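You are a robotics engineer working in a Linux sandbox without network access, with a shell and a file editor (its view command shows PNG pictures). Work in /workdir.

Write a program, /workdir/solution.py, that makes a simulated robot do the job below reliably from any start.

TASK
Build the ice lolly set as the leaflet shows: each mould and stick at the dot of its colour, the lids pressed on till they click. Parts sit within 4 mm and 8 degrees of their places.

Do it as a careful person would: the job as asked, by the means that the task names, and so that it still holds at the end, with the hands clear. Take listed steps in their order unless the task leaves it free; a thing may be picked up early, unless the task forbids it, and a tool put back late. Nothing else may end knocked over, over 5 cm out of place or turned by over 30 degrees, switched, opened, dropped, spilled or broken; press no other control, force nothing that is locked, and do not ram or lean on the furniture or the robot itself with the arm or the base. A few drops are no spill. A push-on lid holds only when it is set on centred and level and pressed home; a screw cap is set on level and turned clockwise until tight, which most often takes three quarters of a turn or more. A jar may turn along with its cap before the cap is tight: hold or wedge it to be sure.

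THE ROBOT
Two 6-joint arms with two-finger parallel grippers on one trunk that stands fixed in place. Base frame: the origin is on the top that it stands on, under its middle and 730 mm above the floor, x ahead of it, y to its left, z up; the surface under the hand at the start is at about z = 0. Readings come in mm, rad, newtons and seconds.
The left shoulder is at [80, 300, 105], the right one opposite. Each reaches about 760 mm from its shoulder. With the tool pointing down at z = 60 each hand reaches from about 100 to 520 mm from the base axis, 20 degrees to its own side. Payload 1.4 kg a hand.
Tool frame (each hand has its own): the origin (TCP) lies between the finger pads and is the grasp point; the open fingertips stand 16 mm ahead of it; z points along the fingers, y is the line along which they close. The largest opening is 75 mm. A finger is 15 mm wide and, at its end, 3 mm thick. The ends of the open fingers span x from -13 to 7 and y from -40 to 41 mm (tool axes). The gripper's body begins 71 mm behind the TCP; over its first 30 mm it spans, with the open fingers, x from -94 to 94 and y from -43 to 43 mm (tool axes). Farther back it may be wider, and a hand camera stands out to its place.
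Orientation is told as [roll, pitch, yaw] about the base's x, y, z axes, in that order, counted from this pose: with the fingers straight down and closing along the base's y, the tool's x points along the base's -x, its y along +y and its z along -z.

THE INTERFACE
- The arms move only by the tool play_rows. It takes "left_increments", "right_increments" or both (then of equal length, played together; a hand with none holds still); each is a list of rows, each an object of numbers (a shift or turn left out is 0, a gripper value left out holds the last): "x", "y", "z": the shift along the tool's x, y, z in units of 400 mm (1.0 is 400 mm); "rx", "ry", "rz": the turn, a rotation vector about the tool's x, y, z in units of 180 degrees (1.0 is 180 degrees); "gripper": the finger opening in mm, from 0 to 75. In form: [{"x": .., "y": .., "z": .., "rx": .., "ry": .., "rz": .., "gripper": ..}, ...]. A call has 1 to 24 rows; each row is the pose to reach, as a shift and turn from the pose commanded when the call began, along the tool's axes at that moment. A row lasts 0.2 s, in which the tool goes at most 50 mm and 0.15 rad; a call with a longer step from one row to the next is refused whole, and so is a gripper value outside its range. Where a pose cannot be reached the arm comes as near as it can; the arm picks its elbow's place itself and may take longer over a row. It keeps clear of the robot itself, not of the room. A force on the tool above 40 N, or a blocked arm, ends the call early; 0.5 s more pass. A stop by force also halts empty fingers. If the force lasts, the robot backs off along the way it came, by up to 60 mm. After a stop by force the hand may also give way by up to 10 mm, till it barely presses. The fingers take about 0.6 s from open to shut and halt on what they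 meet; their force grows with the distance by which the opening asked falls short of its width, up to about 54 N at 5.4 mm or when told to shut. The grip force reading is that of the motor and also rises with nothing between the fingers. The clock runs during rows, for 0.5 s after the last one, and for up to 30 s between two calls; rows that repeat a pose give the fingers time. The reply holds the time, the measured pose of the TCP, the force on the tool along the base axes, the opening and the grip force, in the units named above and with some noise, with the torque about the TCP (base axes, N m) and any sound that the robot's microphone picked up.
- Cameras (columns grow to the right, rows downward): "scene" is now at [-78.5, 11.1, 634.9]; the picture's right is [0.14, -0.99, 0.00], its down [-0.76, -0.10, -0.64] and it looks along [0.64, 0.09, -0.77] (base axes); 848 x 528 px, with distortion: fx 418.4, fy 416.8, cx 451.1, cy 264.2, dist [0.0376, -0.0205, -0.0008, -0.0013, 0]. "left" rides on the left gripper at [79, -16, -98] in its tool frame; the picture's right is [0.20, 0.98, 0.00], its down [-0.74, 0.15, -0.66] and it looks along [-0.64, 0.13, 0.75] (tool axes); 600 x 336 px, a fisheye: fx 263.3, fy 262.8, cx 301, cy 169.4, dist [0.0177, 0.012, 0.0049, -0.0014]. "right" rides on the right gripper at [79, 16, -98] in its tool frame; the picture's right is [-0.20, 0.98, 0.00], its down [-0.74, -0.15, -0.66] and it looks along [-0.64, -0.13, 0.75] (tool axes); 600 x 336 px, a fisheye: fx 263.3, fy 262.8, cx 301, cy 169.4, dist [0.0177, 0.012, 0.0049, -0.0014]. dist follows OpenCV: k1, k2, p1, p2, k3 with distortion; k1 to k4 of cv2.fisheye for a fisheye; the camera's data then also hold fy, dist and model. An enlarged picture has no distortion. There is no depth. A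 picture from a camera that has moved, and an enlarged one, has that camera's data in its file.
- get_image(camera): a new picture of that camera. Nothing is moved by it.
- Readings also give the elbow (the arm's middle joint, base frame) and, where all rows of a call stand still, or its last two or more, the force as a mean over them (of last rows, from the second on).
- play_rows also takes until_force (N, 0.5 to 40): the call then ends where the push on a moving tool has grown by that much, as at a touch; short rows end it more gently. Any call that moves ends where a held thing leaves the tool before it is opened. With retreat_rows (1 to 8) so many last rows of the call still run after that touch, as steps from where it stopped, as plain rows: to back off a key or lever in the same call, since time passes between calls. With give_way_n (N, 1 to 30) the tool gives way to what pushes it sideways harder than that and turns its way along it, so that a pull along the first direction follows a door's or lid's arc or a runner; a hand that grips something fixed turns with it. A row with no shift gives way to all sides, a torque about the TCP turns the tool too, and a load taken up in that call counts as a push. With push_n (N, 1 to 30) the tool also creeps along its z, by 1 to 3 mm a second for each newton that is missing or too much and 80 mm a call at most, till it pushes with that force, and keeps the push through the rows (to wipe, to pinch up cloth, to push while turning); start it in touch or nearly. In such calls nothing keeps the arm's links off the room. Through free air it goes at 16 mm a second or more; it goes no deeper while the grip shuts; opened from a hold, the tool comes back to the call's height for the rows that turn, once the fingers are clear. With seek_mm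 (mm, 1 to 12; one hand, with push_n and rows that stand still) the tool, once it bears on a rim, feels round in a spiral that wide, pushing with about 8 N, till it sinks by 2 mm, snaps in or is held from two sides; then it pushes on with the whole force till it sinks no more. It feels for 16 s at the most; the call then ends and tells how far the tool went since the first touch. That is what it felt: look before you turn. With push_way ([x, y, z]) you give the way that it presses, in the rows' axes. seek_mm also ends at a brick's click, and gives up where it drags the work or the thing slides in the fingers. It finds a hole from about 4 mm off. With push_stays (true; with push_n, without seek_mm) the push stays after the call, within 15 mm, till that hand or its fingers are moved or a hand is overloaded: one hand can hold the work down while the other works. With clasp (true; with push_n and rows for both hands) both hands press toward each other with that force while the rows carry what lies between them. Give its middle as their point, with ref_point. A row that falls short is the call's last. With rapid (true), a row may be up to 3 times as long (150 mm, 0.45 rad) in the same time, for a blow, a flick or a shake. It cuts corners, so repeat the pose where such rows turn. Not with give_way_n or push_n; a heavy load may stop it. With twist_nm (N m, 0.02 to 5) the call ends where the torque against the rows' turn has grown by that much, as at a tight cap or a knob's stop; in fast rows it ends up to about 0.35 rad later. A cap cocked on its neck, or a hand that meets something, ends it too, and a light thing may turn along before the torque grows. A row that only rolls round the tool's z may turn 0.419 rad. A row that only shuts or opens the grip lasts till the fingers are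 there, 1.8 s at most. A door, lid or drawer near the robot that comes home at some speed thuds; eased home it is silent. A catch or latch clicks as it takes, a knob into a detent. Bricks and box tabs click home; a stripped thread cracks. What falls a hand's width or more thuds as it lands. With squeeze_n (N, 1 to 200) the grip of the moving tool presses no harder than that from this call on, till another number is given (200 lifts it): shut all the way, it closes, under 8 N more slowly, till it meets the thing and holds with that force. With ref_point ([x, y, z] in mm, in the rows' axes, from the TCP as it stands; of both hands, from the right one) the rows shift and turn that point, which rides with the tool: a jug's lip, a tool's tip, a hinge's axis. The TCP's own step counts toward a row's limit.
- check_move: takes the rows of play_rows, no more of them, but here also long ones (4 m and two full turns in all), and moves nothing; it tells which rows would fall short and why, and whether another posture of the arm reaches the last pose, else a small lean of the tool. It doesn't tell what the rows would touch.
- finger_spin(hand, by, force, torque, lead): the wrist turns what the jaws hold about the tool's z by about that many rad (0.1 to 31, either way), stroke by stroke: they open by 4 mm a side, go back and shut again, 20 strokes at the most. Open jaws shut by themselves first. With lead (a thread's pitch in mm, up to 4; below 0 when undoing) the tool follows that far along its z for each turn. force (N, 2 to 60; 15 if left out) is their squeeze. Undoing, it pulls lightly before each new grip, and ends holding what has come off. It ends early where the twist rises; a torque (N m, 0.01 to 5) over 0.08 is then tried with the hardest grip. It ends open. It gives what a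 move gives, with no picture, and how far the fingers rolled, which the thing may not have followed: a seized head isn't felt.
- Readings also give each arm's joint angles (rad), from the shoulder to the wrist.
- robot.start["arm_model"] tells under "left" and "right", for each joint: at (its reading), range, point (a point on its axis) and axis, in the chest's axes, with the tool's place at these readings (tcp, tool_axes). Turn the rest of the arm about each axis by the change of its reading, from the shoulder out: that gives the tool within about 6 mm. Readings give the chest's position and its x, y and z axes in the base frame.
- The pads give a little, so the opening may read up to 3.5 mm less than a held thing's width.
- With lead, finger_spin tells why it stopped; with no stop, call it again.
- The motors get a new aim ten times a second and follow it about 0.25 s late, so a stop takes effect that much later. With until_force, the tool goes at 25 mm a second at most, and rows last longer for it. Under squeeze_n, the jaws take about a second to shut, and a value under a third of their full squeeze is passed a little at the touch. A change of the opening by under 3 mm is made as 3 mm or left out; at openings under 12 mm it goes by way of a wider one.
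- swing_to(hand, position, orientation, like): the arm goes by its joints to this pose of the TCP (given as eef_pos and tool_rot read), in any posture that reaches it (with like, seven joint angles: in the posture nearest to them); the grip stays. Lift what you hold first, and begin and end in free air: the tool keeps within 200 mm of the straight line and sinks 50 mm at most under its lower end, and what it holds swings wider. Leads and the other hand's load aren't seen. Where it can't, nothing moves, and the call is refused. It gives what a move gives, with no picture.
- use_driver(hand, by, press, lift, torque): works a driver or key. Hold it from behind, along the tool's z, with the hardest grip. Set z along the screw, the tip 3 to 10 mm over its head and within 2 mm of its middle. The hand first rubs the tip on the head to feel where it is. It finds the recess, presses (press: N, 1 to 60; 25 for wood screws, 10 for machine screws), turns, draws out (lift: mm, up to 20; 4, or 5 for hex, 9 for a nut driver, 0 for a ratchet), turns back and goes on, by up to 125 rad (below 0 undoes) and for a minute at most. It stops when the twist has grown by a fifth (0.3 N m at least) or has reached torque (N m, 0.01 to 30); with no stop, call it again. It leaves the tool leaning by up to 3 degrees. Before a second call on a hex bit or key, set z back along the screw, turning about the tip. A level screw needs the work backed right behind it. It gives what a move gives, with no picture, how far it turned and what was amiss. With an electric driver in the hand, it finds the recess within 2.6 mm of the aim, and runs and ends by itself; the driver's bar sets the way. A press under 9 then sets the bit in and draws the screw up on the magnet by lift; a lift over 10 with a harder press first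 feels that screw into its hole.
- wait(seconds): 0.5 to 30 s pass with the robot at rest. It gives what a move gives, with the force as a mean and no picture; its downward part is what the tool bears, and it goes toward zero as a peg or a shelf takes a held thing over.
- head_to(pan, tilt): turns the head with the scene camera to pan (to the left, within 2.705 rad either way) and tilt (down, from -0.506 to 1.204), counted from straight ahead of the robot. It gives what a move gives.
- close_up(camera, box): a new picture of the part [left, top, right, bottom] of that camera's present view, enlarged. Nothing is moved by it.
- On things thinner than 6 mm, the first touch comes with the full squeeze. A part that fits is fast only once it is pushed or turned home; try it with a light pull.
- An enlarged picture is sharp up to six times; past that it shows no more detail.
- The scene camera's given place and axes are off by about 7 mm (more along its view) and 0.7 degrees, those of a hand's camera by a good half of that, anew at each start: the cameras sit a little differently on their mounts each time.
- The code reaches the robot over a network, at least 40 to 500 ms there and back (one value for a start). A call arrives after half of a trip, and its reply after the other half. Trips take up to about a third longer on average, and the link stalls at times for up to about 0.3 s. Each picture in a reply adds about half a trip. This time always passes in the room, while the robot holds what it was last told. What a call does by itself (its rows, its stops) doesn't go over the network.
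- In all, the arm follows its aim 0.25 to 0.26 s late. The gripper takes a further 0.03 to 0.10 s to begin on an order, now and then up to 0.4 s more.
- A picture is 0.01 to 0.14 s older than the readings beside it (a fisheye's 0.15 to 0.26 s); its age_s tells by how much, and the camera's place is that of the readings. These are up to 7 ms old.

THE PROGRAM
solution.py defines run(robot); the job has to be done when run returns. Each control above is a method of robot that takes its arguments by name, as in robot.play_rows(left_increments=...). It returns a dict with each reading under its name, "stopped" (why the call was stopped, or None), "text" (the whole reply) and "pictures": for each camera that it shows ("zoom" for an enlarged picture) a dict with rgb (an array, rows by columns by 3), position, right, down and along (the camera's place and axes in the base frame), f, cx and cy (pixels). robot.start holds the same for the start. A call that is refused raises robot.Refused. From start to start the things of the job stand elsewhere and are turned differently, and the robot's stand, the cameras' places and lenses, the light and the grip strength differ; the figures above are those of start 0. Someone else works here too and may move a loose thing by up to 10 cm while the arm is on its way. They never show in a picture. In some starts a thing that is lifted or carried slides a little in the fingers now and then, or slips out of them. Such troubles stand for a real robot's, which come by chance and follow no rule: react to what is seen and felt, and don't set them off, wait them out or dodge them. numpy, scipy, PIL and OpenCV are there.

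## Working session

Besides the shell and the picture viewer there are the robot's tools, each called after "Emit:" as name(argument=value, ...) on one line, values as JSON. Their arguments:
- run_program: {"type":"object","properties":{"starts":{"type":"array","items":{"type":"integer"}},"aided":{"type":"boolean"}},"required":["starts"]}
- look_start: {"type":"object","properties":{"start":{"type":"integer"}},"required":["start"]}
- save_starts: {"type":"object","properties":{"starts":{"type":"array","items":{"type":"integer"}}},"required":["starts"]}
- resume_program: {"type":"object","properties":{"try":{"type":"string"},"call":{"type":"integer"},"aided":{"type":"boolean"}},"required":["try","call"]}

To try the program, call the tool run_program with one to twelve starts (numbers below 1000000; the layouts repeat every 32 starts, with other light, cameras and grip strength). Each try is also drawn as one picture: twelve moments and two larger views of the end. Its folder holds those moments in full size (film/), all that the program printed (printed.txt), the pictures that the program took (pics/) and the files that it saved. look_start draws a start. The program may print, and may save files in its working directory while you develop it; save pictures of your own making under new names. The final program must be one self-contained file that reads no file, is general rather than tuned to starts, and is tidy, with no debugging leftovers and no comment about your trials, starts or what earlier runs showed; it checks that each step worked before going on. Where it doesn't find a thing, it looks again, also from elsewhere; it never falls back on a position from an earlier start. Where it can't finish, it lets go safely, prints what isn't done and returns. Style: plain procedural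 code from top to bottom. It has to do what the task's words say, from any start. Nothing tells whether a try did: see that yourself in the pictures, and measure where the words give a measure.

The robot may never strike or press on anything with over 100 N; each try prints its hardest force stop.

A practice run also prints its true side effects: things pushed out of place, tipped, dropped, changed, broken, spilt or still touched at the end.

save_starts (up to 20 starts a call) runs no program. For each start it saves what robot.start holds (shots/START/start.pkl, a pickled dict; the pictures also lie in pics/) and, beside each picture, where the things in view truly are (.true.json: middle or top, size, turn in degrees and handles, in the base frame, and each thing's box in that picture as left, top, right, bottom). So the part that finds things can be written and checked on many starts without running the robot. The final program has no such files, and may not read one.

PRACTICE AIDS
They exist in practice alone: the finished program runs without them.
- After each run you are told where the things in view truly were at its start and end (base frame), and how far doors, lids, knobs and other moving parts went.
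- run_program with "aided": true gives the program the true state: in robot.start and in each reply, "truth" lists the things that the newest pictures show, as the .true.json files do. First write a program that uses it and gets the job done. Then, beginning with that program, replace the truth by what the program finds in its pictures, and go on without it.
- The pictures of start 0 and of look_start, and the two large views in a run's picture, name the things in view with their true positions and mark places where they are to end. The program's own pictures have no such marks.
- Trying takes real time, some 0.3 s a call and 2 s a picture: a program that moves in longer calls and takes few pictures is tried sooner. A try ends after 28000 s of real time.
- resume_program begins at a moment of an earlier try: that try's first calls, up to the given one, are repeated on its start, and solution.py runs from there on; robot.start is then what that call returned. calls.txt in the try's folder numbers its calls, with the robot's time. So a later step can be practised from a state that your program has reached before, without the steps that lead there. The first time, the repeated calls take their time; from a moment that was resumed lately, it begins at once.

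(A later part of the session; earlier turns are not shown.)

View /workdir/tmp/a.png

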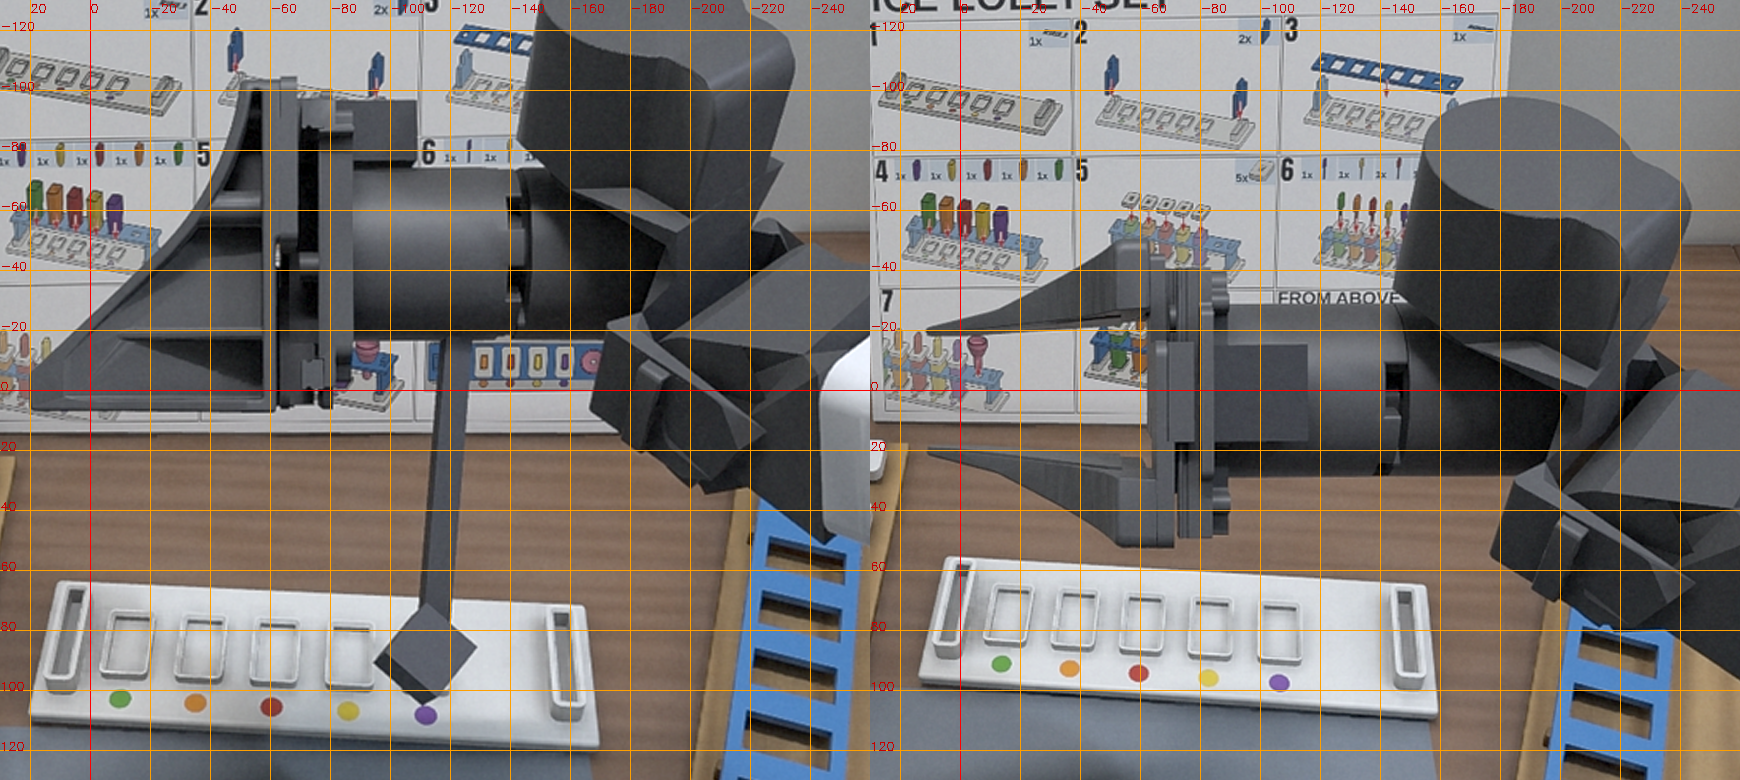

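```bash
cd /workdir; ls; ls dev src runs; wc -l src/* dev/*.py; cat src/p1_geometry.py src/p2_shapes.py
```

```text
dev
pics
runs
shots
solution.py
src
start0
tmp
dev:
base.py
cams8.pkl
e1.py
e2.py
e3.py
e4.py
e5.py
e6.py
fit0.py
kin0.py
kin_010_start12.pkl
kin_010_start2.pkl
mk.sh
mont.py
t1.py
t2.py
t3.py
t4.py
t5.py
t6.py
t7.py
t8.py
t9.py

runs:
002_start1
004_start3
005_start3
006_start3
007_start3
008_start3
009_start8
010_start12
010_start2
011_start10
012_start10

src:
p1_geometry.py
p2_shapes.py
p3_arm.py
p4_vision.py
   80 src/p1_geometry.py
  105 src/p2_shapes.py
  108 src/p3_arm.py
  244 src/p4_vision.py
   96 dev/base.py
   22 dev/e1.py
   23 dev/e2.py
   28 dev/e3.py
   26 dev/e4.py
   21 dev/e5.py
   36 dev/e6.py
  138 dev/fit0.py
   18 dev/kin0.py
   19 dev/mont.py
    9 dev/t1.py
   13 dev/t2.py
   23 dev/t3.py
   23 dev/t4.py
   18 dev/t5.py
   31 dev/t6.py
    9 dev/t7.py
   26 dev/t8.py
   14 dev/t9.py
 1130 total
"""Builds the ice lolly set: end frames, deck, moulds, lids, sticks and filler, in the leaflet's order.

Every thing has a small shape model whose edges are fitted to the pictures. The stand's base also
serves to calibrate the scene camera and both arms. Lengths are in mm, angles in rad, and a pose is
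a 4 x 4 matrix in the robot's base frame.
"""
from types import SimpleNamespace as Record

import cv2
import numpy as np
from numpy.linalg import inv, norm
from scipy.optimize import least_squares

# ---------------------------------------------------------------- poses

DEG = np.pi / 180
X, Y, Z = np.eye(3)


def pose(place=(0, 0, 0), turn=(0, 0, 0)):
    """The pose at this place, turned by this rotation vector."""
    out = np.eye(4)
    out[:3, :3] = cv2.Rodrigues(np.array(turn, float))[0]
    out[:3, 3] = place
    return out


def spin(axis, angle):
    return pose(turn=axis * angle)


def raised(T, height):
    return pose(Z * height) @ T


def turn_of(T):
    """The rotation vector of a pose."""
    return cv2.Rodrigues(np.ascontiguousarray(T[:3, :3]))[0].ravel()


def carry(T, points):
    return np.asarray(points, float) @ T[:3, :3].T + T[:3, 3]


def unit(v):
    return v / (norm(v, axis=-1, keepdims=True) + 1e-12)


def nudge(frame, step):
    """The motion that shifts and turns by the six numbers of step, along the axes of frame."""
    return frame @ pose(step[:3], step[3:]) @ inv(frame)


def offset(frame, motion):
    """The six numbers of a motion along the axes of frame: the inverse of nudge."""
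    local = inv(frame) @ motion @ frame
    return np.r_[local[:3, 3], turn_of(local)]


def blend(A, B, share):
    """The pose at this share of the straight way from A to B."""
    out = A @ pose(turn=turn_of(inv(A) @ B) * share)
    out[:3, 3] = A[:3, 3] + (B[:3, 3] - A[:3, 3]) * share
    return out


def gap_between(A, B):
    """Distance and angle between two poses."""
    return norm(A[:3, 3] - B[:3, 3]), norm(turn_of(inv(A) @ B))


def heading(v):
    return np.arctan2(v[1], v[0])


def spread(shift, rise, tilt, yaw):
    """How far a pose may be off: sideways and up in mm, in tilt and yaw in degrees."""
    return np.array([shift, shift, rise, tilt * DEG, tilt * DEG, yaw * DEG])


# ---------------------------------------------------------------- shapes

def oblong(z, width, length, radius=0.0, at=(0, 0), steps=3):
    """A level ring of points: a rectangle with rounded corners."""
    points = []
    for k, (sx, sy) in enumerate([(1, 1), (-1, 1), (-1, -1), (1, -1)]):
        for a in (k + np.arange(steps + 1) / max(steps, 1)) * np.pi / 2:
            points.append([at[0] + sx * (width / 2 - radius) + radius * np.cos(a),
                           at[1] + sy * (length / 2 - radius) + radius * np.sin(a), z])
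    return np.array(points)


def square(z, width, length, at=(0, 0)):
    return oblong(z, width, length, 0, at, 0)


def circle(z, diameter, at=(0, 0), count=24):
    a = np.arange(count) * 2 * np.pi / count
    return np.stack([at[0] + diameter / 2 * np.cos(a), at[1] + diameter / 2 * np.sin(a), np.full(count, z)], 1)


def loft(rings, first=-Z, last=Z, caps=(True, True)):
    """A skin over rings, as edges (both ends, normals to the left and right) and triangles.

    first and last are the normals of the faces that adjoin the first and the last ring.
    """
    here = np.array(rings, float)
    onward = np.roll(here, -1, 1)
    count = here.shape[1]
    sides = unit(np.cross(onward[1:] - here[:-1], here[1:] - onward[:-1]))
    normals = np.concatenate([np.tile(first, (1, count, 1)), sides, np.tile(last, (1, count, 1))])
    edges = [np.stack([here, onward, normals[1:], normals[:-1]], 2),
             np.stack([here[:-1], here[1:], np.roll(sides, 1, 1), sides], 2)]
    faces = [np.stack([here[:-1], onward[:-1], onward[1:]], 2), np.stack([here[:-1], onward[1:], here[1:]], 2)]
    for capped, ring in zip(caps, (here[0][::-1], here[-1])):
        if capped:
            faces.append(np.stack([np.tile(ring[0], (count - 2, 1)), ring[1:-1], ring[2:]], 1))
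    return np.concatenate([e.reshape(-1, 4, 3) for e in edges]), np.concatenate([f.reshape(-1, 3, 3) for f in faces])


def boss(rings):
    """A hollow wall that stands on a level face."""
    return loft(rings, first=Z, caps=(False, False))


def block(low, high, width, length, at=(0, 0)):
    return loft([square(low, width, length, at), square(high, width, length, at)])


def filling(skin):
    """A skin that hides what lies behind it, but has no edges to look for."""
    return skin[0][:0], skin[1]


def shape(skins, boxes=()):
    """Skins for the pictures, and boxes (low, high, width, length, x, y) to keep clear of."""
    faces = np.concatenate([skin[1] for skin in skins])
    corners = np.unique(faces.reshape(-1, 3), axis=0)
    middle = (corners.min(0) + corners.max(0)) / 2
    boxes = np.array([(tuple(b) + (0, 0))[:6] for b in boxes], float).reshape(-1, 6)
    return Record(edges=np.concatenate([skin[0] for skin in skins]), faces=faces, corners=corners, middle=middle,
                  radius=norm(corners - middle, axis=1).max(),
                  box_middles=np.c_[boxes[:, 4:], boxes[:, :2].mean(1)],
                  box_halves=np.c_[boxes[:, 2:4], boxes[:, 1] - boxes[:, 0]] / 2)


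def plate(height, width, length, bevel):
    """A plate with rounded edges."""
    arc = np.linspace(0.05, np.pi / 2, 4)
    profile = [(bevel * (1 - np.cos(a)), bevel * np.sin(a)) for a in arc]
    profile += [(height - z, r) for z, r in profile[::-1]]
    return loft([oblong(z, width - 2 * (bevel - r), length - 2 * (bevel - r), r) for z, r in profile])


SEATS = [-100, -60, -20, 20, 60]     # along the base: the five moulds' rims, with the dots before them
SOCKETS = [-132, 132]
FILLER_SEAT = 102
DOT_ROW, PLATE = -33, 12


def base_shape():
    skins, boxes = [plate(PLATE, 296, 90, 2.8)], [(0, PLATE, 296, 90)]
    for x in SEATS:
        profile = [(PLATE, 25.7, 42.1, 3.6), (18, 25.7, 42.1, 3.6), (18, 23.5, 39.8, 2), (16, 19.6, 36, 0.5),
                   (PLATE, 19.6, 36, 0.5)]
        skins.append(boss([oblong(*ring, (x, 0), 2) for ring in profile]))
    for x in SOCKETS:
        profile = [(PLATE, 16.7, 64.7, 4.5), (26, 16.7, 64.7, 4.5), (26, 11.5, 59.5, 1.5), (24.5, 8.55, 56.55, 0.3),
                   (PLATE, 8.55, 56.55, 0.3)]
        skins.append(boss([oblong(*ring, (x, 0), 2) for ring in profile]))
        boxes.append((PLATE, 26, 17, 65, x, 0))
    return shape(skins, boxes + [(PLATE, 18, 186, 42, -20, 0)])


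SHAPES = {"base": base_shape(), "dot": shape([loft([circle(0, 12, count=12)])])}


def thing(kind, colour, T=None):
    return Record(kind=kind, colour=colour, shape=SHAPES[kind], T=T)


def middle_of(item):
    return carry(item.T, item.shape.middle)
```

```bash
cd /workdir; cat src/p3_arm.py src/p4_vision.py
```

```text
# ---------------------------------------------------------------- the arms

SIDE = {"left": 1, "right": -1}
FINGERS_DOWN = spin(Y, np.pi)
# Joints here: shoulder yaw, shoulder pitch, elbow, wrist pitch, wrist swing, wrist roll.
JOINT_AXES = np.array([Z, Y, Y, Y, X, Z])
JOINT_LOW = np.array([-2.5, -1.535, 0.035, -1.535, -1.535, -2.059])
JOINT_HIGH = np.array([2.5, 2.059, 3.054, 1.535, 1.535, 2.059])
STIFFNESS = np.array([80, 80, 80, 10, 10, 10.0])                  # N m a rad
PLAY = np.array([0.14, 0.03, 0.02, 0.04, 0.08, 0.05]) * DEG       # how far a link trails its motor
SAG = np.array([0, 0.05, 0.05, 0.35, 0.5, 0]) * DEG               # its bend for each N m of weight
LINK_MASSES = [(1, 1.2, (0, 0, 132)), (2, 1.0, (130, 0, 55)), (3, 0.45, (20, 0, -60)), (4, 0.4, (0, 0, -20)),
               (5, 0.6, (0, 0, -80))]


def link_poses(q, hand):
    """The poses of the six links and of the tool."""
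    steps = [pose((60, 300 * SIDE[hand], 105), Z * q[0]), pose((20, 0, 0), Y * q[1]),
             pose((0, 0, 264), Y * (q[2] - np.pi / 2)), pose((245, 0, 60), Y * (q[3] - np.pi / 2)),
             pose((0, 0, -74), X * q[4]), spin(Z, q[5]), pose((-44, 0, -166.3), Y * np.pi)]
    for k in range(1, 7):
        steps[k] = steps[k - 1] @ steps[k]
    return np.array(steps)


def tool_pose(q, hand):
    return link_poses(q, hand)[6]


def joints_for(T, hand):
    """The joint angles that put the tool at T; out of reach, the elbow's lies beyond its range."""
    wrist = carry(T, (-44, 0, -166.3)) - (60, 300 * SIDE[hand], 105)
    yaw = heading(wrist)
    M = spin(Z, -yaw) @ T @ FINGERS_DOWN
    pitch = np.arctan2(M[0, 2], M[2, 2])
    out, up = np.hypot(wrist[0], wrist[1]) - 20 + 74 * np.sin(pitch), wrist[2] + 74 * np.cos(pitch)
    forearm = np.hypot(245, 60)
    cosine = (out ** 2 + up ** 2 - 264 ** 2 - forearm ** 2) / (2 * 264 * forearm)
    bend = np.arccos(np.clip(cosine, -1, 1))
    shoulder = np.arctan2(out, up) - np.arctan2(forearm * np.sin(bend), 264 + forearm * np.cos(bend))
    elbow = bend + np.arctan2(60, 245) if cosine < 0.98 else -1.0
    return np.array([yaw, shoulder, elbow, (pitch - shoulder - elbow) % (2 * np.pi) - np.pi,
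                     np.arcsin(np.clip(-M[1, 2], -1, 1)), np.arctan2(M[1, 0], M[1, 1])])


def joint_room(q):
    """How far the joints are from their nearest end."""
    return min((q - JOINT_LOW).min(), (JOINT_HIGH - q).min())


def joint_torques(links, point, force):
    """The torques (N m) that a force at a point gives about the six joints."""
    axes = np.einsum("jab,jb->ja", links[:6, :3, :3], JOINT_AXES)
    return (np.cross(point - links[:6, :3, 3], force) * axes).sum(1) / 1000


def sag_at(q, hand):
    links = link_poses(q, hand)
    return SAG * sum(joint_torques(links, carry(links[k], at), -9.81 * mass * Z) * (np.arange(6) <= k)
                     for k, mass, at in LINK_MASSES)


def true_pose(arm):
    """Where the tool truly is: the readings, put right by the calibration and the last picture."""
    return arm.fix @ tool_pose(arm.q + arm.zero + arm.trail + sag_at(arm.q, arm.hand), arm.hand)


def motor_angles(arm, T):
    """The readings at which the tool is truly at T, apart from the joints' play."""
    q = joints_for(inv(arm.fix) @ T, arm.hand) - arm.zero
    return q - sag_at(q, arm.hand)


def note_tool(arm, read):
    """Takes in a reading of the tool's pose."""
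    q = joints_for(read, arm.hand)
    arm.trail = np.clip(arm.trail - (q - arm.q), -PLAY, PLAY)
    arm.q = q
    arm.T = true_pose(arm)
    if arm.held is not None:
        arm.held.T = arm.T @ arm.grasp


def read_tool(reply, hand):
    roll, pitch, yaw = reply[hand + "_tool_rot"]
    return pose(reply[hand + "_eef_pos"], Z * yaw) @ spin(Y, pitch) @ spin(X, roll) @ FINGERS_DOWN


def camera_pose(picture):
    u, _, v = np.linalg.svd(np.array([picture["right"], picture["down"], picture["along"]]).T)
    out = pose(picture["position"])
    out[:3, :3] = u @ v
    return out


def new_arm(start, hand):
    read = read_tool(start, hand)
    mount = inv(read) @ camera_pose(start["pictures"][hand])
    return Record(hand=hand, q=joints_for(read, hand), T=read, command=read, opening=start[hand + "_opening"],
                  zero=np.zeros(6), trail=np.zeros(6), fix=np.eye(4), told_mount=mount, mount=mount,
                  held=None, grasp=None)


def leaning(place, yaw, tilt):
    """The tool at a place, its fingers leaning by tilt toward the heading yaw, the camera behind."""
    return pose(place, Z * yaw) @ spin(Y, -tilt) @ FINGERS_DOWN


# ---------------------------------------------------------------- pictures

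# For each colour: the middle and half width of its hues, and its least and greatest saturation.
COLOURS = {"red": (4, 12, 0.58, 2), "orange": (28.5, 8.5, 0.68, 2), "yellow": (47, 9.5, 0.62, 2),
           "green": (97, 30, 0.42, 2), "purple": (275, 27, 0.33, 2), "blue": (215, 14, 0.38, 2),
           "pink": (337, 22, 0.22, 0.7), "wood": (33.5, 4.5, 0.3, 0.72), "table": (20, 9, 0.2, 0.62)}
LOLLIES = ["purple", "yellow", "red", "orange", "green"]


def likeness(image, colour):
    """For each pixel, from 0 to 1, how much it is of this colour."""
    hue, saturation, value = np.moveaxis(cv2.cvtColor(image, cv2.COLOR_RGB2HSV), -1, 0)
    if colour == "white":
        return np.clip((0.25 - saturation) / 0.1, 0, 1) * np.clip((value - 0.25) / 0.25, 0, 1)
    if colour == "grey":
        return np.clip((0.3 - saturation) / 0.1, 0, 1)
    middle, width, least, most = COLOURS[colour]
    off = np.abs((hue - middle + 180) % 360 - 180)
    return (np.clip((width - off) / 3 + 0.5, 0, 1) * np.clip((saturation - least) / 0.1 + 0.5, 0, 1)
            * np.clip((most - saturation) / 0.1 + 0.5, 0, 1) * np.clip((value - 0.03) / 0.05, 0, 1))


def project(view, points):
    """The pixels of points that are given in the camera's axes."""
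    lens, k = view.lens, view.lens.get("dist")
    if lens.get("model") == "fisheye":
        out = np.hypot(points[..., 0], points[..., 1]) + 1e-9
        angle = np.minimum(np.arctan2(out, points[..., 2]), 1.8)
        scale = angle * np.polyval(np.r_[k[::-1], 1], angle ** 2) / out
        x, y = points[..., 0] * scale, points[..., 1] * scale
    else:
        depth = np.maximum(points[..., 2], 1.0)
        x, y = points[..., 0] / depth, points[..., 1] / depth
        if k is not None:
            r2 = np.minimum(x * x + y * y, 2.5)
            scale = 1 + k[0] * r2 + k[1] * r2 ** 2 + k[4] * r2 ** 3
            x, y = (x * scale + 2 * k[2] * x * y + k[3] * (r2 + 2 * x * x),
                    y * scale + 2 * k[3] * x * y + k[2] * (r2 + 2 * y * y))
    return np.stack([lens["f"] * x + lens["cx"], lens.get("fy", lens["f"]) * y + lens["cy"]], -1)


def pixels(view, points):
    return project(view, carry(inv(view.T), points))


def in_picture(view, uv, border=4):
    rows, columns = view.image.shape[:2]
    return (uv >= border).all(-1) & (uv[..., 0] < columns - border) & (uv[..., 1] < rows - border)


def colours_at(view, uv):
    uv = uv.astype(np.float32)
    return cv2.remap(view.image, uv[..., 0], uv[..., 1], cv2.INTER_LINEAR, borderMode=cv2.BORDER_REPLICATE)


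def sight_line(view, uv):
    """The direction in which the camera sees this pixel."""
    lens, ray = view.lens, Z.copy()
    for _ in range(12):
        at = project(view, ray)
        slope = np.stack([project(view, ray + 1e-4 * axis) - at for axis in (X, Y)], 1) / 1e-4
        ray[:2] += np.linalg.solve(slope, uv - at)
    return view.T[:3, :3] @ unit(ray)


def at_height(view, uv, z):
    ray = sight_line(view, uv)
    return view.T[:3, 3] + ray * (z - view.T[2, 3]) / min(ray[2], -0.05)


def new_view(job, camera, picture):
    """A picture with its colour cast taken out, and where its camera truly was."""
    image = cv2.GaussianBlur(picture["rgb"].astype(np.float32), (0, 0), 0.8)
    if camera not in job.white:
        darkest = image.min(2)
        job.white[camera] = image[darkest > np.percentile(darkest, 97)].mean(0)
    view = Record(camera=camera, lens={k: v for k, v in picture.items() if k != "rgb"}, image=image / job.white[camera])
    if camera == "scene":
        view.T = job.scene_fix @ camera_pose(picture)
    else:
        arm = job.arms[camera]
        note_tool(arm, camera_pose(picture) @ inv(arm.told_mount))
        view.T = arm.T @ arm.mount
    view.robot = robot_bodies(job)
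    job.lenses.setdefault(camera, view)
    return view


def wide_view(job, camera):
    return new_view(job, camera, job.robot.get_image(camera=camera)["pictures"][camera])


def close_view(job, camera, points, border=6):
    """An enlarged picture of the part of the camera's view that holds these points."""
    whole = job.lenses[camera]
    T = job.scene_T if camera == "scene" else job.arms[camera].T @ job.arms[camera].mount
    uv = project(whole, carry(inv(T), points))
    size = np.array(whole.image.shape[1::-1])
    low, high = np.clip(uv.min(0) - border, 0, size), np.clip(uv.max(0) + border, 0, size)
    half = np.maximum((high - low) / 2, size / 11 if camera == "scene" else 36)
    middle = np.clip((low + high) / 2, half, size - half)
    box = [int(round(v)) for v in (*(middle - half), *(middle + half))]
    return new_view(job, camera, job.robot.close_up(camera=camera, box=box)["pictures"]["zoom"])


# ---------------------------------------------------------------- fitting shapes to pictures

def behind(view, points, things, slack=0.3):
    """Which points (in the camera's axes) lie behind one of the things."""
    out = np.zeros(len(points), bool)
    far = norm(points, axis=1)
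    rays = (points / far[:, None]).astype(np.float32)
    to_camera = inv(view.T)
    for item in things:
        M = to_camera @ item.T
        middle = carry(M, item.shape.middle)
        along = rays @ middle
        near = np.flatnonzero(~out & (middle @ middle - along ** 2 < item.shape.radius ** 2)
                              & (far > along - item.shape.radius))
        if len(near):
            a, b, c = np.moveaxis(carry(M, item.shape.faces), 1, 0)
            planes = np.array([np.cross(a, b), np.cross(b, c), np.cross(c, a)])
            volume = (planes[0] * c).sum(1)
            facing = volume < -1e-6
            sides = rays[near] @ planes[:, facing].transpose(0, 2, 1).astype(np.float32)
            inside = (sides <= 0).all(0) & (sides.sum(0) * (far[near, None] - slack) < volume[facing])
            out[near] = inside.any(1)
    return out


def edge_points(view, item, scene, spacing):
    """Points along the edges of the item that this view shows, with their normals in the picture."""
    M = inv(view.T) @ item.T
    edges = item.shape.edges
    start, end = carry(M, edges[:, 0]), carry(M, edges[:, 1])
    left, right = edges[:, 2] @ M[:3, :3].T, edges[:, 3] @ M[:3, :3].T
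    left_seen, right_seen = (left * start).sum(1) < 0, (right * start).sum(1) < 0
    convex = (np.cross(left, right) * (end - start)).sum(1) > -1e-6
    outline = (left_seen != right_seen) & convex
    crease = left_seen & right_seen & ((left * right).sum(1) < 0.8)
    length = np.minimum(norm(project(view, end) - project(view, start), axis=1), 1500)
    count = np.where((outline | crease) & (start[:, 2] > 15) & (end[:, 2] > 15), length / spacing + 0.6, 0).astype(int)
    k = np.repeat(np.arange(len(edges)), count)
    share = (np.arange(len(k)) - np.repeat(np.cumsum(count) - count, count) + 0.5) / count[k]
    points = start[k] + (end - start)[k] * share[:, None]
    keep = in_picture(view, project(view, points))
    points, k = points[keep], k[keep]
    keep = ~behind(view, points + 0.05 * (left + right)[k], [item] + [s for s in scene if s is not item] + view.robot)
    points, k = points[keep], k[keep]
    uv = project(view, points)
    way = unit(end - start)[k] * np.where(left_seen[k], 1, -1)[:, None]
    along = unit(project(view, points + 0.01 * way) - uv)
    normal = np.stack([-along[:, 1], along[:, 0]], 1)
    slope = np.stack([((project(view, points + 0.01 * axis) - uv) * normal).sum(1) for axis in (X, Y, Z)], 1) / 0.01
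    beyond = 20 * (points + 2.5 * slope / (slope ** 2).sum(1, keepdims=True))
    alike = behind(view, beyond, [item] + [s for s in scene if s.colour == item.colour and s is not item])
    return Record(points=carry(view.T, points), uv=uv, along=along, normal=normal, slope=slope @ view.T[:3, :3].T,
                  outline=outline[k] & ~alike, lighter=np.where(crease[k], (right - left)[k] @ view.T[2, :3], 0))


def seek_edges(view, found, colour, reach, rough):
    """For each edge point: how far along its normal the picture shows that edge, and how surely."""
    steps = np.arange(-int(2.5 * reach) - 6, int(2.5 * reach) + 7)
    across = found.uv[:, None] + steps[:, None] * found.normal[:, None]
    line = sum(colours_at(view, across + side * found.along[:, None]) for side in (-1.5, 0, 1.5)) / 3
    own = likeness(line, colour)
    inner, outer = (own[:, :-6] + own[:, 1:-5]) / 2, (own[:, 6:] + own[:, 5:-1]) / 2
    if rough:
        change = np.maximum(inner - outer, 0) + 0.3 * (own[:, 2:-4] - own[:, 4:-2])
        sure = np.clip(2 * (inner - outer) - 0.3, 0, 1) * found.outline[:, None]
    else:
        step = line[:, 4:-2] - line[:, 2:-4]
        change = norm(step, axis=2)
        wrong_way = step.sum(2) * found.lighter[:, None] * (np.abs(found.lighter[:, None]) > 0.25) < 0
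        fitting = np.where(found.outline[:, None], np.clip(0.15 + 1.5 * (inner - outer), 0, 1),
                           np.minimum(inner, outer) * np.where(wrong_way, 0.2, 0.7))
        sure = fitting * np.clip(change / (norm(line[:, 3:-3], axis=2) + 0.15) / 0.07 - 0.25, 0, 1)
    before, here, after = change[:, :-2], change[:, 1:-1], change[:, 2:]
    place = steps[4:-4] + np.clip(0.5 * (before - after) / np.minimum(before - 2 * here + after, -1e-9), -1, 1)
    sure = sure[:, 1:-1] * ((here > before) & (here >= after))
    best = (sure * np.sqrt(np.abs(here)) * np.exp(-0.5 * (place / reach) ** 2)).argmax(1)
    rows = np.arange(len(best))
    return place[rows, best], sure[rows, best]


def freedom(members, frame, doubt):
    """Things and views that may move as one, along the axes of frame, by about doubt."""
    return Record(members=members, frame=frame.copy(), doubt=np.array(doubt, float), moved=np.zeros(6))


def fit(views, targets, freedoms, scene, reaches=(2, 1.2, 0.7, 0.4, 0.3), rough=()):
    """Moves the freedoms' members till the targets' edges lie on those of the views.

    Each round looks as far as its reach (mm); the rough rounds come first and go by colour alone.
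    Each target gets its match (the share of its outline that was found) and how much of it was seen.
    """
    weight = np.concatenate([f.doubt for f in freedoms]) ** -2
    for number, reach in enumerate(tuple(rough) + tuple(reaches)):
        rows, tally = [(np.zeros((0, len(weight))),) + (np.zeros(0),) * 4], []
        for view in views:
            for item in targets:
                scale = view.lens["f"] / norm(middle_of(item) - view.T[:3, 3])
                spacing = np.clip(scale * item.shape.radius / 16, 3, 9) * (1.5 if number < len(rough) else 1)
                found = edge_points(view, item, scene, spacing)
                if len(found.uv) < 4:
                    continue
                window = np.clip(reach * scale, 1.0, 60)
                miss, sure = seek_edges(view, found, item.colour, window, number < len(rough))
                slopes = []
                for f in freedoms:
                    sign = any(m is item for m in f.members) - any(m is view for m in f.members)
                    lever = np.cross(found.points - f.frame[:3, 3], found.slope)
                    slopes += [sign * found.slope @ f.frame[:3, :3], sign * lever @ f.frame[:3, :3]]
                noise = (0.4 ** 2 + (0.08 * scale) ** 2 + (0.25 * window) ** 2) * 20 / spacing
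                rows.append((np.hstack(slopes), miss, sure, np.full(len(miss), noise), np.full(len(miss), window)))
                tally.append((item, found.outline, spacing / scale, 0.8 + 0.25 * scale))
        slopes, miss, sure, noise, window = (np.concatenate(column) for column in zip(*rows))
        moved, step = np.concatenate([f.moved for f in freedoms]), np.zeros(len(weight))
        for _ in range(5):
            trust = sure / noise / (1 + ((miss - slopes @ step) / window) ** 2) ** 2
            knowledge = slopes.T @ (slopes * trust[:, None])
            step = np.linalg.solve(knowledge + np.diag(weight), slopes.T @ (trust * miss) - weight * moved)
        for k, f in enumerate(freedoms):
            f.moved = f.moved + step[6 * k:6 * k + 6]
            motion = nudge(f.frame, step[6 * k:6 * k + 6])
            f.frame = motion @ f.frame
            for member in f.members:
                member.T = motion @ member.T
    doubts = np.sqrt(np.diag(inv(knowledge + np.diag(weight))))
    for k, f in enumerate(freedoms):
        f.left = doubts[6 * k:6 * k + 6]
    left_over, first = np.abs(miss - slopes @ step), 0
    for item in targets:
        item.match, item.seen = 0.0, 0.0
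    for item, outline, length, tolerance in tally:
        part = slice(first, first + len(outline))
        item.match += length * (outline & (left_over[part] < tolerance) & (sure[part] > 0.25)).sum()
        item.seen += length * outline.sum()
        first += len(outline)
    for item in targets:
        item.match /= max(item.seen, 10)
    return knowledge
```

```bash
cd /workdir; cat dev/base.py dev/mk.sh dev/mont.py dev/t6.py
```

```text
import numpy as np, time, pickle, cv2
from scipy.spatial.transform import Rotation as Rot
np.set_printoptions(precision=2,suppress=True,linewidth=170)
DOWN=np.diag([-1.,1,-1])
def rv(v): return Rot.from_rotvec(v).as_matrix()
def rx(a): return rv([a,0,0])
def ry(a): return rv([0,a,0])
def rz(a): return rv([0,0,a])
def logr(R): return Rot.from_matrix(R).as_rotvec()
def pose(R=np.eye(3),p=(0,0,0)):
    T=np.eye(4);T[:3,:3]=R;T[:3,3]=p;return T
inv=np.linalg.inv
def read_pose(r,h): return pose(Rot.from_euler('xyz',r[h+'_tool_rot']).as_matrix()@DOWN,r[h+'_eef_pos'])
SIDE={'left':1,'right':-1}
# q: yaw(+z), shoulder, elbow, wrist pitch, wrist side(+x), roll(+z)
def from_reading(j,h):
    s=SIDE[h]; return np.array([-s*j[0],j[1],j[3],j[4],s*(j[5]-np.pi/2),s*j[6]])
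def frames(q,h):
    T=pose(rz(q[0]),(60,300*SIDE[h],105)); out=[T]
    T=T@pose(ry(q[1]),(20,0,0)); out.append(T)
    T=T@pose(ry(q[2]-np.pi/2),(0,0,264)); out.append(T)
    T=T@pose(ry(q[3]-np.pi/2),(245,0,60)); out.append(T)
    T=T@pose(rx(q[4]),(0,0,-74)); out.append(T)
    T=T@pose(rz(q[5])); out.append(T)
    T=T@pose(DOWN,(-44,0,-166.3)); out.append(T)
    return out
def fk(q,h): return frames(q,h)[-1]
LO=np.array([-2.5,-1.535,0.035,-1.535,-1.535,-2.059]);HI=np.array([2.5,2.059,3.054,1.535,1.535,2.059])
def ik(T,h):
    w=T[:3,3]-166.3*T[:3,2]-44*T[:3,0]-[60,300*SIDE[h],105]
    a=np.arctan2(w[1],w[0]); M=rz(-a)@T[:3,:3]@DOWN
    side=np.arcsin(np.clip(-M[1,2],-1,1)); p=np.arctan2(M[0,2],M[2,2]); roll=np.arctan2(M[1,0],M[1,1])
    r=np.hypot(w[0],w[1])-20+74*np.sin(p); z=w[2]+74*np.cos(p)
    L=np.hypot(245,60); d=np.hypot(r,z); c=(d*d-264**2-L*L)/(2*264*L)
    if abs(c)>1: return None
    b=np.arccos(c); sh=np.arctan2(r,z)-np.arctan2(L*np.sin(b),264+L*np.cos(b))
    el=b+np.arctan2(60,245)
    return np.array([a,sh,el,p+np.pi-sh-el,side,roll])
def margin(T,h):
    q=ik(T,h)
    return -9 if q is None else min((q-LO).min(),(HI-q).min())
def tool(p,yaw=0,tilt=0):
    """fingers lean toward azimuth yaw by tilt (degrees)"""
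    return pose(rz(np.radians(yaw))@ry(-np.radians(tilt))@DOWN,p)
class Rig:
    def __init__(s,robot):
        s.robot=robot; s.r=robot.start; s.cmd={h:read_pose(s.r,h) for h in SIDE}; s.log=[]; s.n=0
    def now(s,h): return read_pose(s.r,h)
    def rows(s,h,Ts,grip=None,**k):
        for i in range(0,len(Ts),24):
            rows=[]
            for T in Ts[i:i+24]:
                D=inv(s.cmd[h])@T; v=logr(D[:3,:3])/np.pi; t=D[:3,3]/400
                row=dict(x=t[0],y=t[1],z=t[2],rx=v[0],ry=v[1],rz=v[2])
                if grip is not None: row['gripper']=grip
                rows.append(row)
            s.r=s.robot.play_rows(**{h+'_increments':rows},**k); s.cmd[h]=T
            if s.r['stopped']:
                s.cmd[h]=s.now(h); break
        return s.r
    def line(s,h,T,step=25,grip=None,hold=0,**k):
        A=s.cmd[h]; v=logr(A[:3,:3].T@T[:3,:3]); n=int(max(1,np.ceil(np.linalg.norm(T[:3,3]-A[:3,3])/step),np.ceil(np.linalg.norm(v)/0.12)))
        return s.rows(h,[pose(A[:3,:3]@rv(v*i/n),A[:3,3]+(T[:3,3]-A[:3,3])*i/n) for i in range(1,n+1)]+[T]*hold,grip,**k)
    def joint(s,h,T,grip=None):
        a=ik(s.cmd[h],h); b=ik(T,h); assert margin(T,h)>0,(b,)
        for n in range(1,200):
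            Ts=[fk(a+(b-a)*i/n,h) for i in range(n+1)]
            if all(np.linalg.norm(A[:3,3]-B[:3,3])<40 and np.linalg.norm(logr(A[:3,:3].T@B[:3,:3]))<0.13 for A,B in zip(Ts,Ts[1:])): break
        return s.rows(h,Ts[1:],grip)
    def keep(s,p,tag,**more):
        s.log.append(dict(tag=tag,pic=p,r={k:v for k,v in s.r.items() if k not in('pictures','text','arm_model')},**more)); return p
    def pic(s,cam,tag=''):
        r=s.robot.get_image(camera=cam); return s.keep(r['pictures'][cam],tag,cam=cam,truth=r.get('truth'))
    def zoom(s,cam,box,tag=''):
        r=s.robot.close_up(camera=cam,box=[int(round(b)) for b in box]); return s.keep(r['pictures']['zoom'],tag,cam=cam,box=box,truth=r.get('truth'))
    def save(s): pickle.dump(s.log,open('log.pkl','wb'))
def project(p,P):
    P=np.asarray(P,float); c=(P-p['position'])@np.array([p['right'],p['down'],p['along']]).T
    x=c[...,0]/c[...,2];y=c[...,1]/c[...,2]
    if p.get('model')=='fisheye':
        r=np.hypot(c[...,0],c[...,1])+1e-9;t=np.arctan2(r,c[...,2]);k=p['dist'];td=t*(1+k[0]*t**2+k[1]*t**4+k[2]*t**6+k[3]*t**8)
        x=c[...,0]*td/r;y=c[...,1]*td/r
    elif 'dist' in p:
        k=p['dist'];r2=x*x+y*y;g=1+k[0]*r2+k[1]*r2*r2+k[4]*r2**3
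        x,y=x*g+2*k[2]*x*y+k[3]*(r2+2*x*x),y*g+k[2]*(r2+2*y*y)+2*k[3]*x*y
    return np.stack([p['f']*x+p['cx'],p.get('fy',p['f'])*y+p['cy']],-1)
def box_at(p,P,times):
    H,W=p['rgb'].shape[:2]; u,v=project(p,P); w=W/times/2;h=H/times/2
    u=np.clip(u,w,W-w);v=np.clip(v,h,H-h)
    return [u-w,v-h,u+w,v+h]
def aim(h,P,dist,yaw,tilt,roll=0):
    """tool pose whose camera looks at P from dist"""
    R=tool((0,0,0),yaw,tilt)[:3,:3]@rz(np.radians(roll)); s=SIDE[h]
    c=np.array([79,-16*s,-98.]); a=np.array([-0.64,0.13*s,0.75]); d=np.array([-0.74,0.15*s,-0.66])
    v=a-0.3*d; v/=np.linalg.norm(v)
    return pose(R,np.array(P,float)-R@(c+dist*v))
#!/bin/bash
cd /workdir/dev; cat "$@" | grep -v '^from base import' > /workdir/solution.py
import sys,cv2,numpy as np,pickle
def mont(ims,cols,out,w=None,labels=None):
    w=w or max(i.shape[1] for i in ims)
    ims=[cv2.resize(i,(w,int(i.shape[0]*w/i.shape[1])),interpolation=cv2.INTER_AREA if w<i.shape[1] else cv2.INTER_CUBIC) for i in ims]
    if labels:
        for i,l in zip(ims,labels): cv2.putText(i,str(l),(5,18),0,0.55,(0,255,255),2)
    rows=[]
    for k in range(0,len(ims),cols):
        r=ims[k:k+cols]; h=max(i.shape[0] for i in r)
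        row=np.zeros((h,w*cols,3),np.uint8)
        for j,i in enumerate(r): row[:i.shape[0],j*w:(j+1)*w]=i
        rows.append(row)
    cv2.imwrite(out,np.vstack(rows))
def bright(rgb):
    a=rgb.astype(float); g=np.percentile(a.max(2),99)
    return (255*np.clip(a/g,0,1)**0.75).astype(np.uint8)[...,::-1].copy()
if __name__=='__main__':
    L=pickle.load(open(sys.argv[1]+'/log.pkl','rb')); idx=[int(i) for i in sys.argv[2].split(',')] if sys.argv[2]!='all' else range(len(L))
    mont([bright(L[i]['pic']['rgb']) for i in idx],int(sys.argv[3]),'/workdir/tmp/a.png',int(sys.argv[4]) if len(sys.argv)>4 else None,[f"{i} {L[i]['tag']}" for i in idx])
from fit0 import *
from scipy.optimize import least_squares
import sys
MASS=[(1,1.2,(0,0,132)),(2,1.0,(130,0,55)),(3,0.45,(20,0,-60)),(4,0.4,(0,0,-20)),(5,0.6,(0,0,-80))]
AX=[(0,0,1),(0,1,0),(0,1,0),(0,1,0),(1,0,0),(0,0,1)]
def grav(q,h):
    F=frames(q,h); t=np.zeros(6)
    for j in range(6):
        for k,m,c in MASS:
            if k>=j: t[j]+=np.cross(app(F[k],np.array(c,float))-F[j][:3,3],[0,0,-9.81e-3*m])@(F[j][:3,:3]@AX[j])
    return t
for run in sys.argv[1:]:
  out,B=pickle.load(open(f'kin_{run}.pkl','rb'))
  for h in SIDE:
    O=[o for o in out if o['h']==h and o['inl']>0.6]
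    for o in O:
        o['T']=read_pose(o['r'],h); o['q']=ik(o['T'],h); o['g']=grav(o['q'],h); o['M']=inv(o['T'])@o['C0']; o['dir']=np.sign(o['q']-o['q0'])
    M=O[0]['M']; c=B[:3,3]
    def res(x,use):
        R=[]
        for o in O:
            dq=x[:6]+use[0]*x[18:24]*o['g']+use[1]*x[24:30]*o['dir']+use[2]*x[30:36]*(o['q']-[0,.4,1.3,1.2,0,0])
            C=twist(x[12:18],c)@fk(o['q']+dq,h)@M@twist(x[6:12],np.zeros(3)); D=o['C']@inv(C); t=o['T'][:3,3]
            R.append(np.r_[app(D,t)-t,np.degrees(logr(D[:3,:3]))*3])
        return np.array(R)
    pr=np.r_[[.04]*6,[3]*3,[.006]*3,[.7,.7,.3],[.001,.001,.006],[.02]*6,[.01]*6,[.02]*6]
    for use in [(0,0,0),(1,0,0),(1,1,0),(1,1,1)]:
        s=least_squares(lambda x:np.r_[res(x,use).ravel()/0.4,x/pr],np.zeros(36),x_scale=pr); R=res(s.x,use); x=s.x
        print(run,h,use,'rms mm',R[:,:3].std(0),'deg',R[:,3:].std(0)/3)
        if use[1]: print('    off',np.degrees(x[:6]),'mount',x[6:9],np.degrees(x[9:12]),'\n    sag',np.degrees(x[18:24]),'lash',np.degrees(x[24:30]),'gain',np.degrees(x[30:36]))
    print('   cmd err',np.std([o['T'][:3,3]-o['cmd'][:3,3] for o in O],0),np.degrees(np.std([o['q']-ik(o['cmd'],h) for o in O],0)),np.degrees(np.mean([(o['q']-ik(o['cmd'],h))*o['dir'] for o in O],0)))
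```

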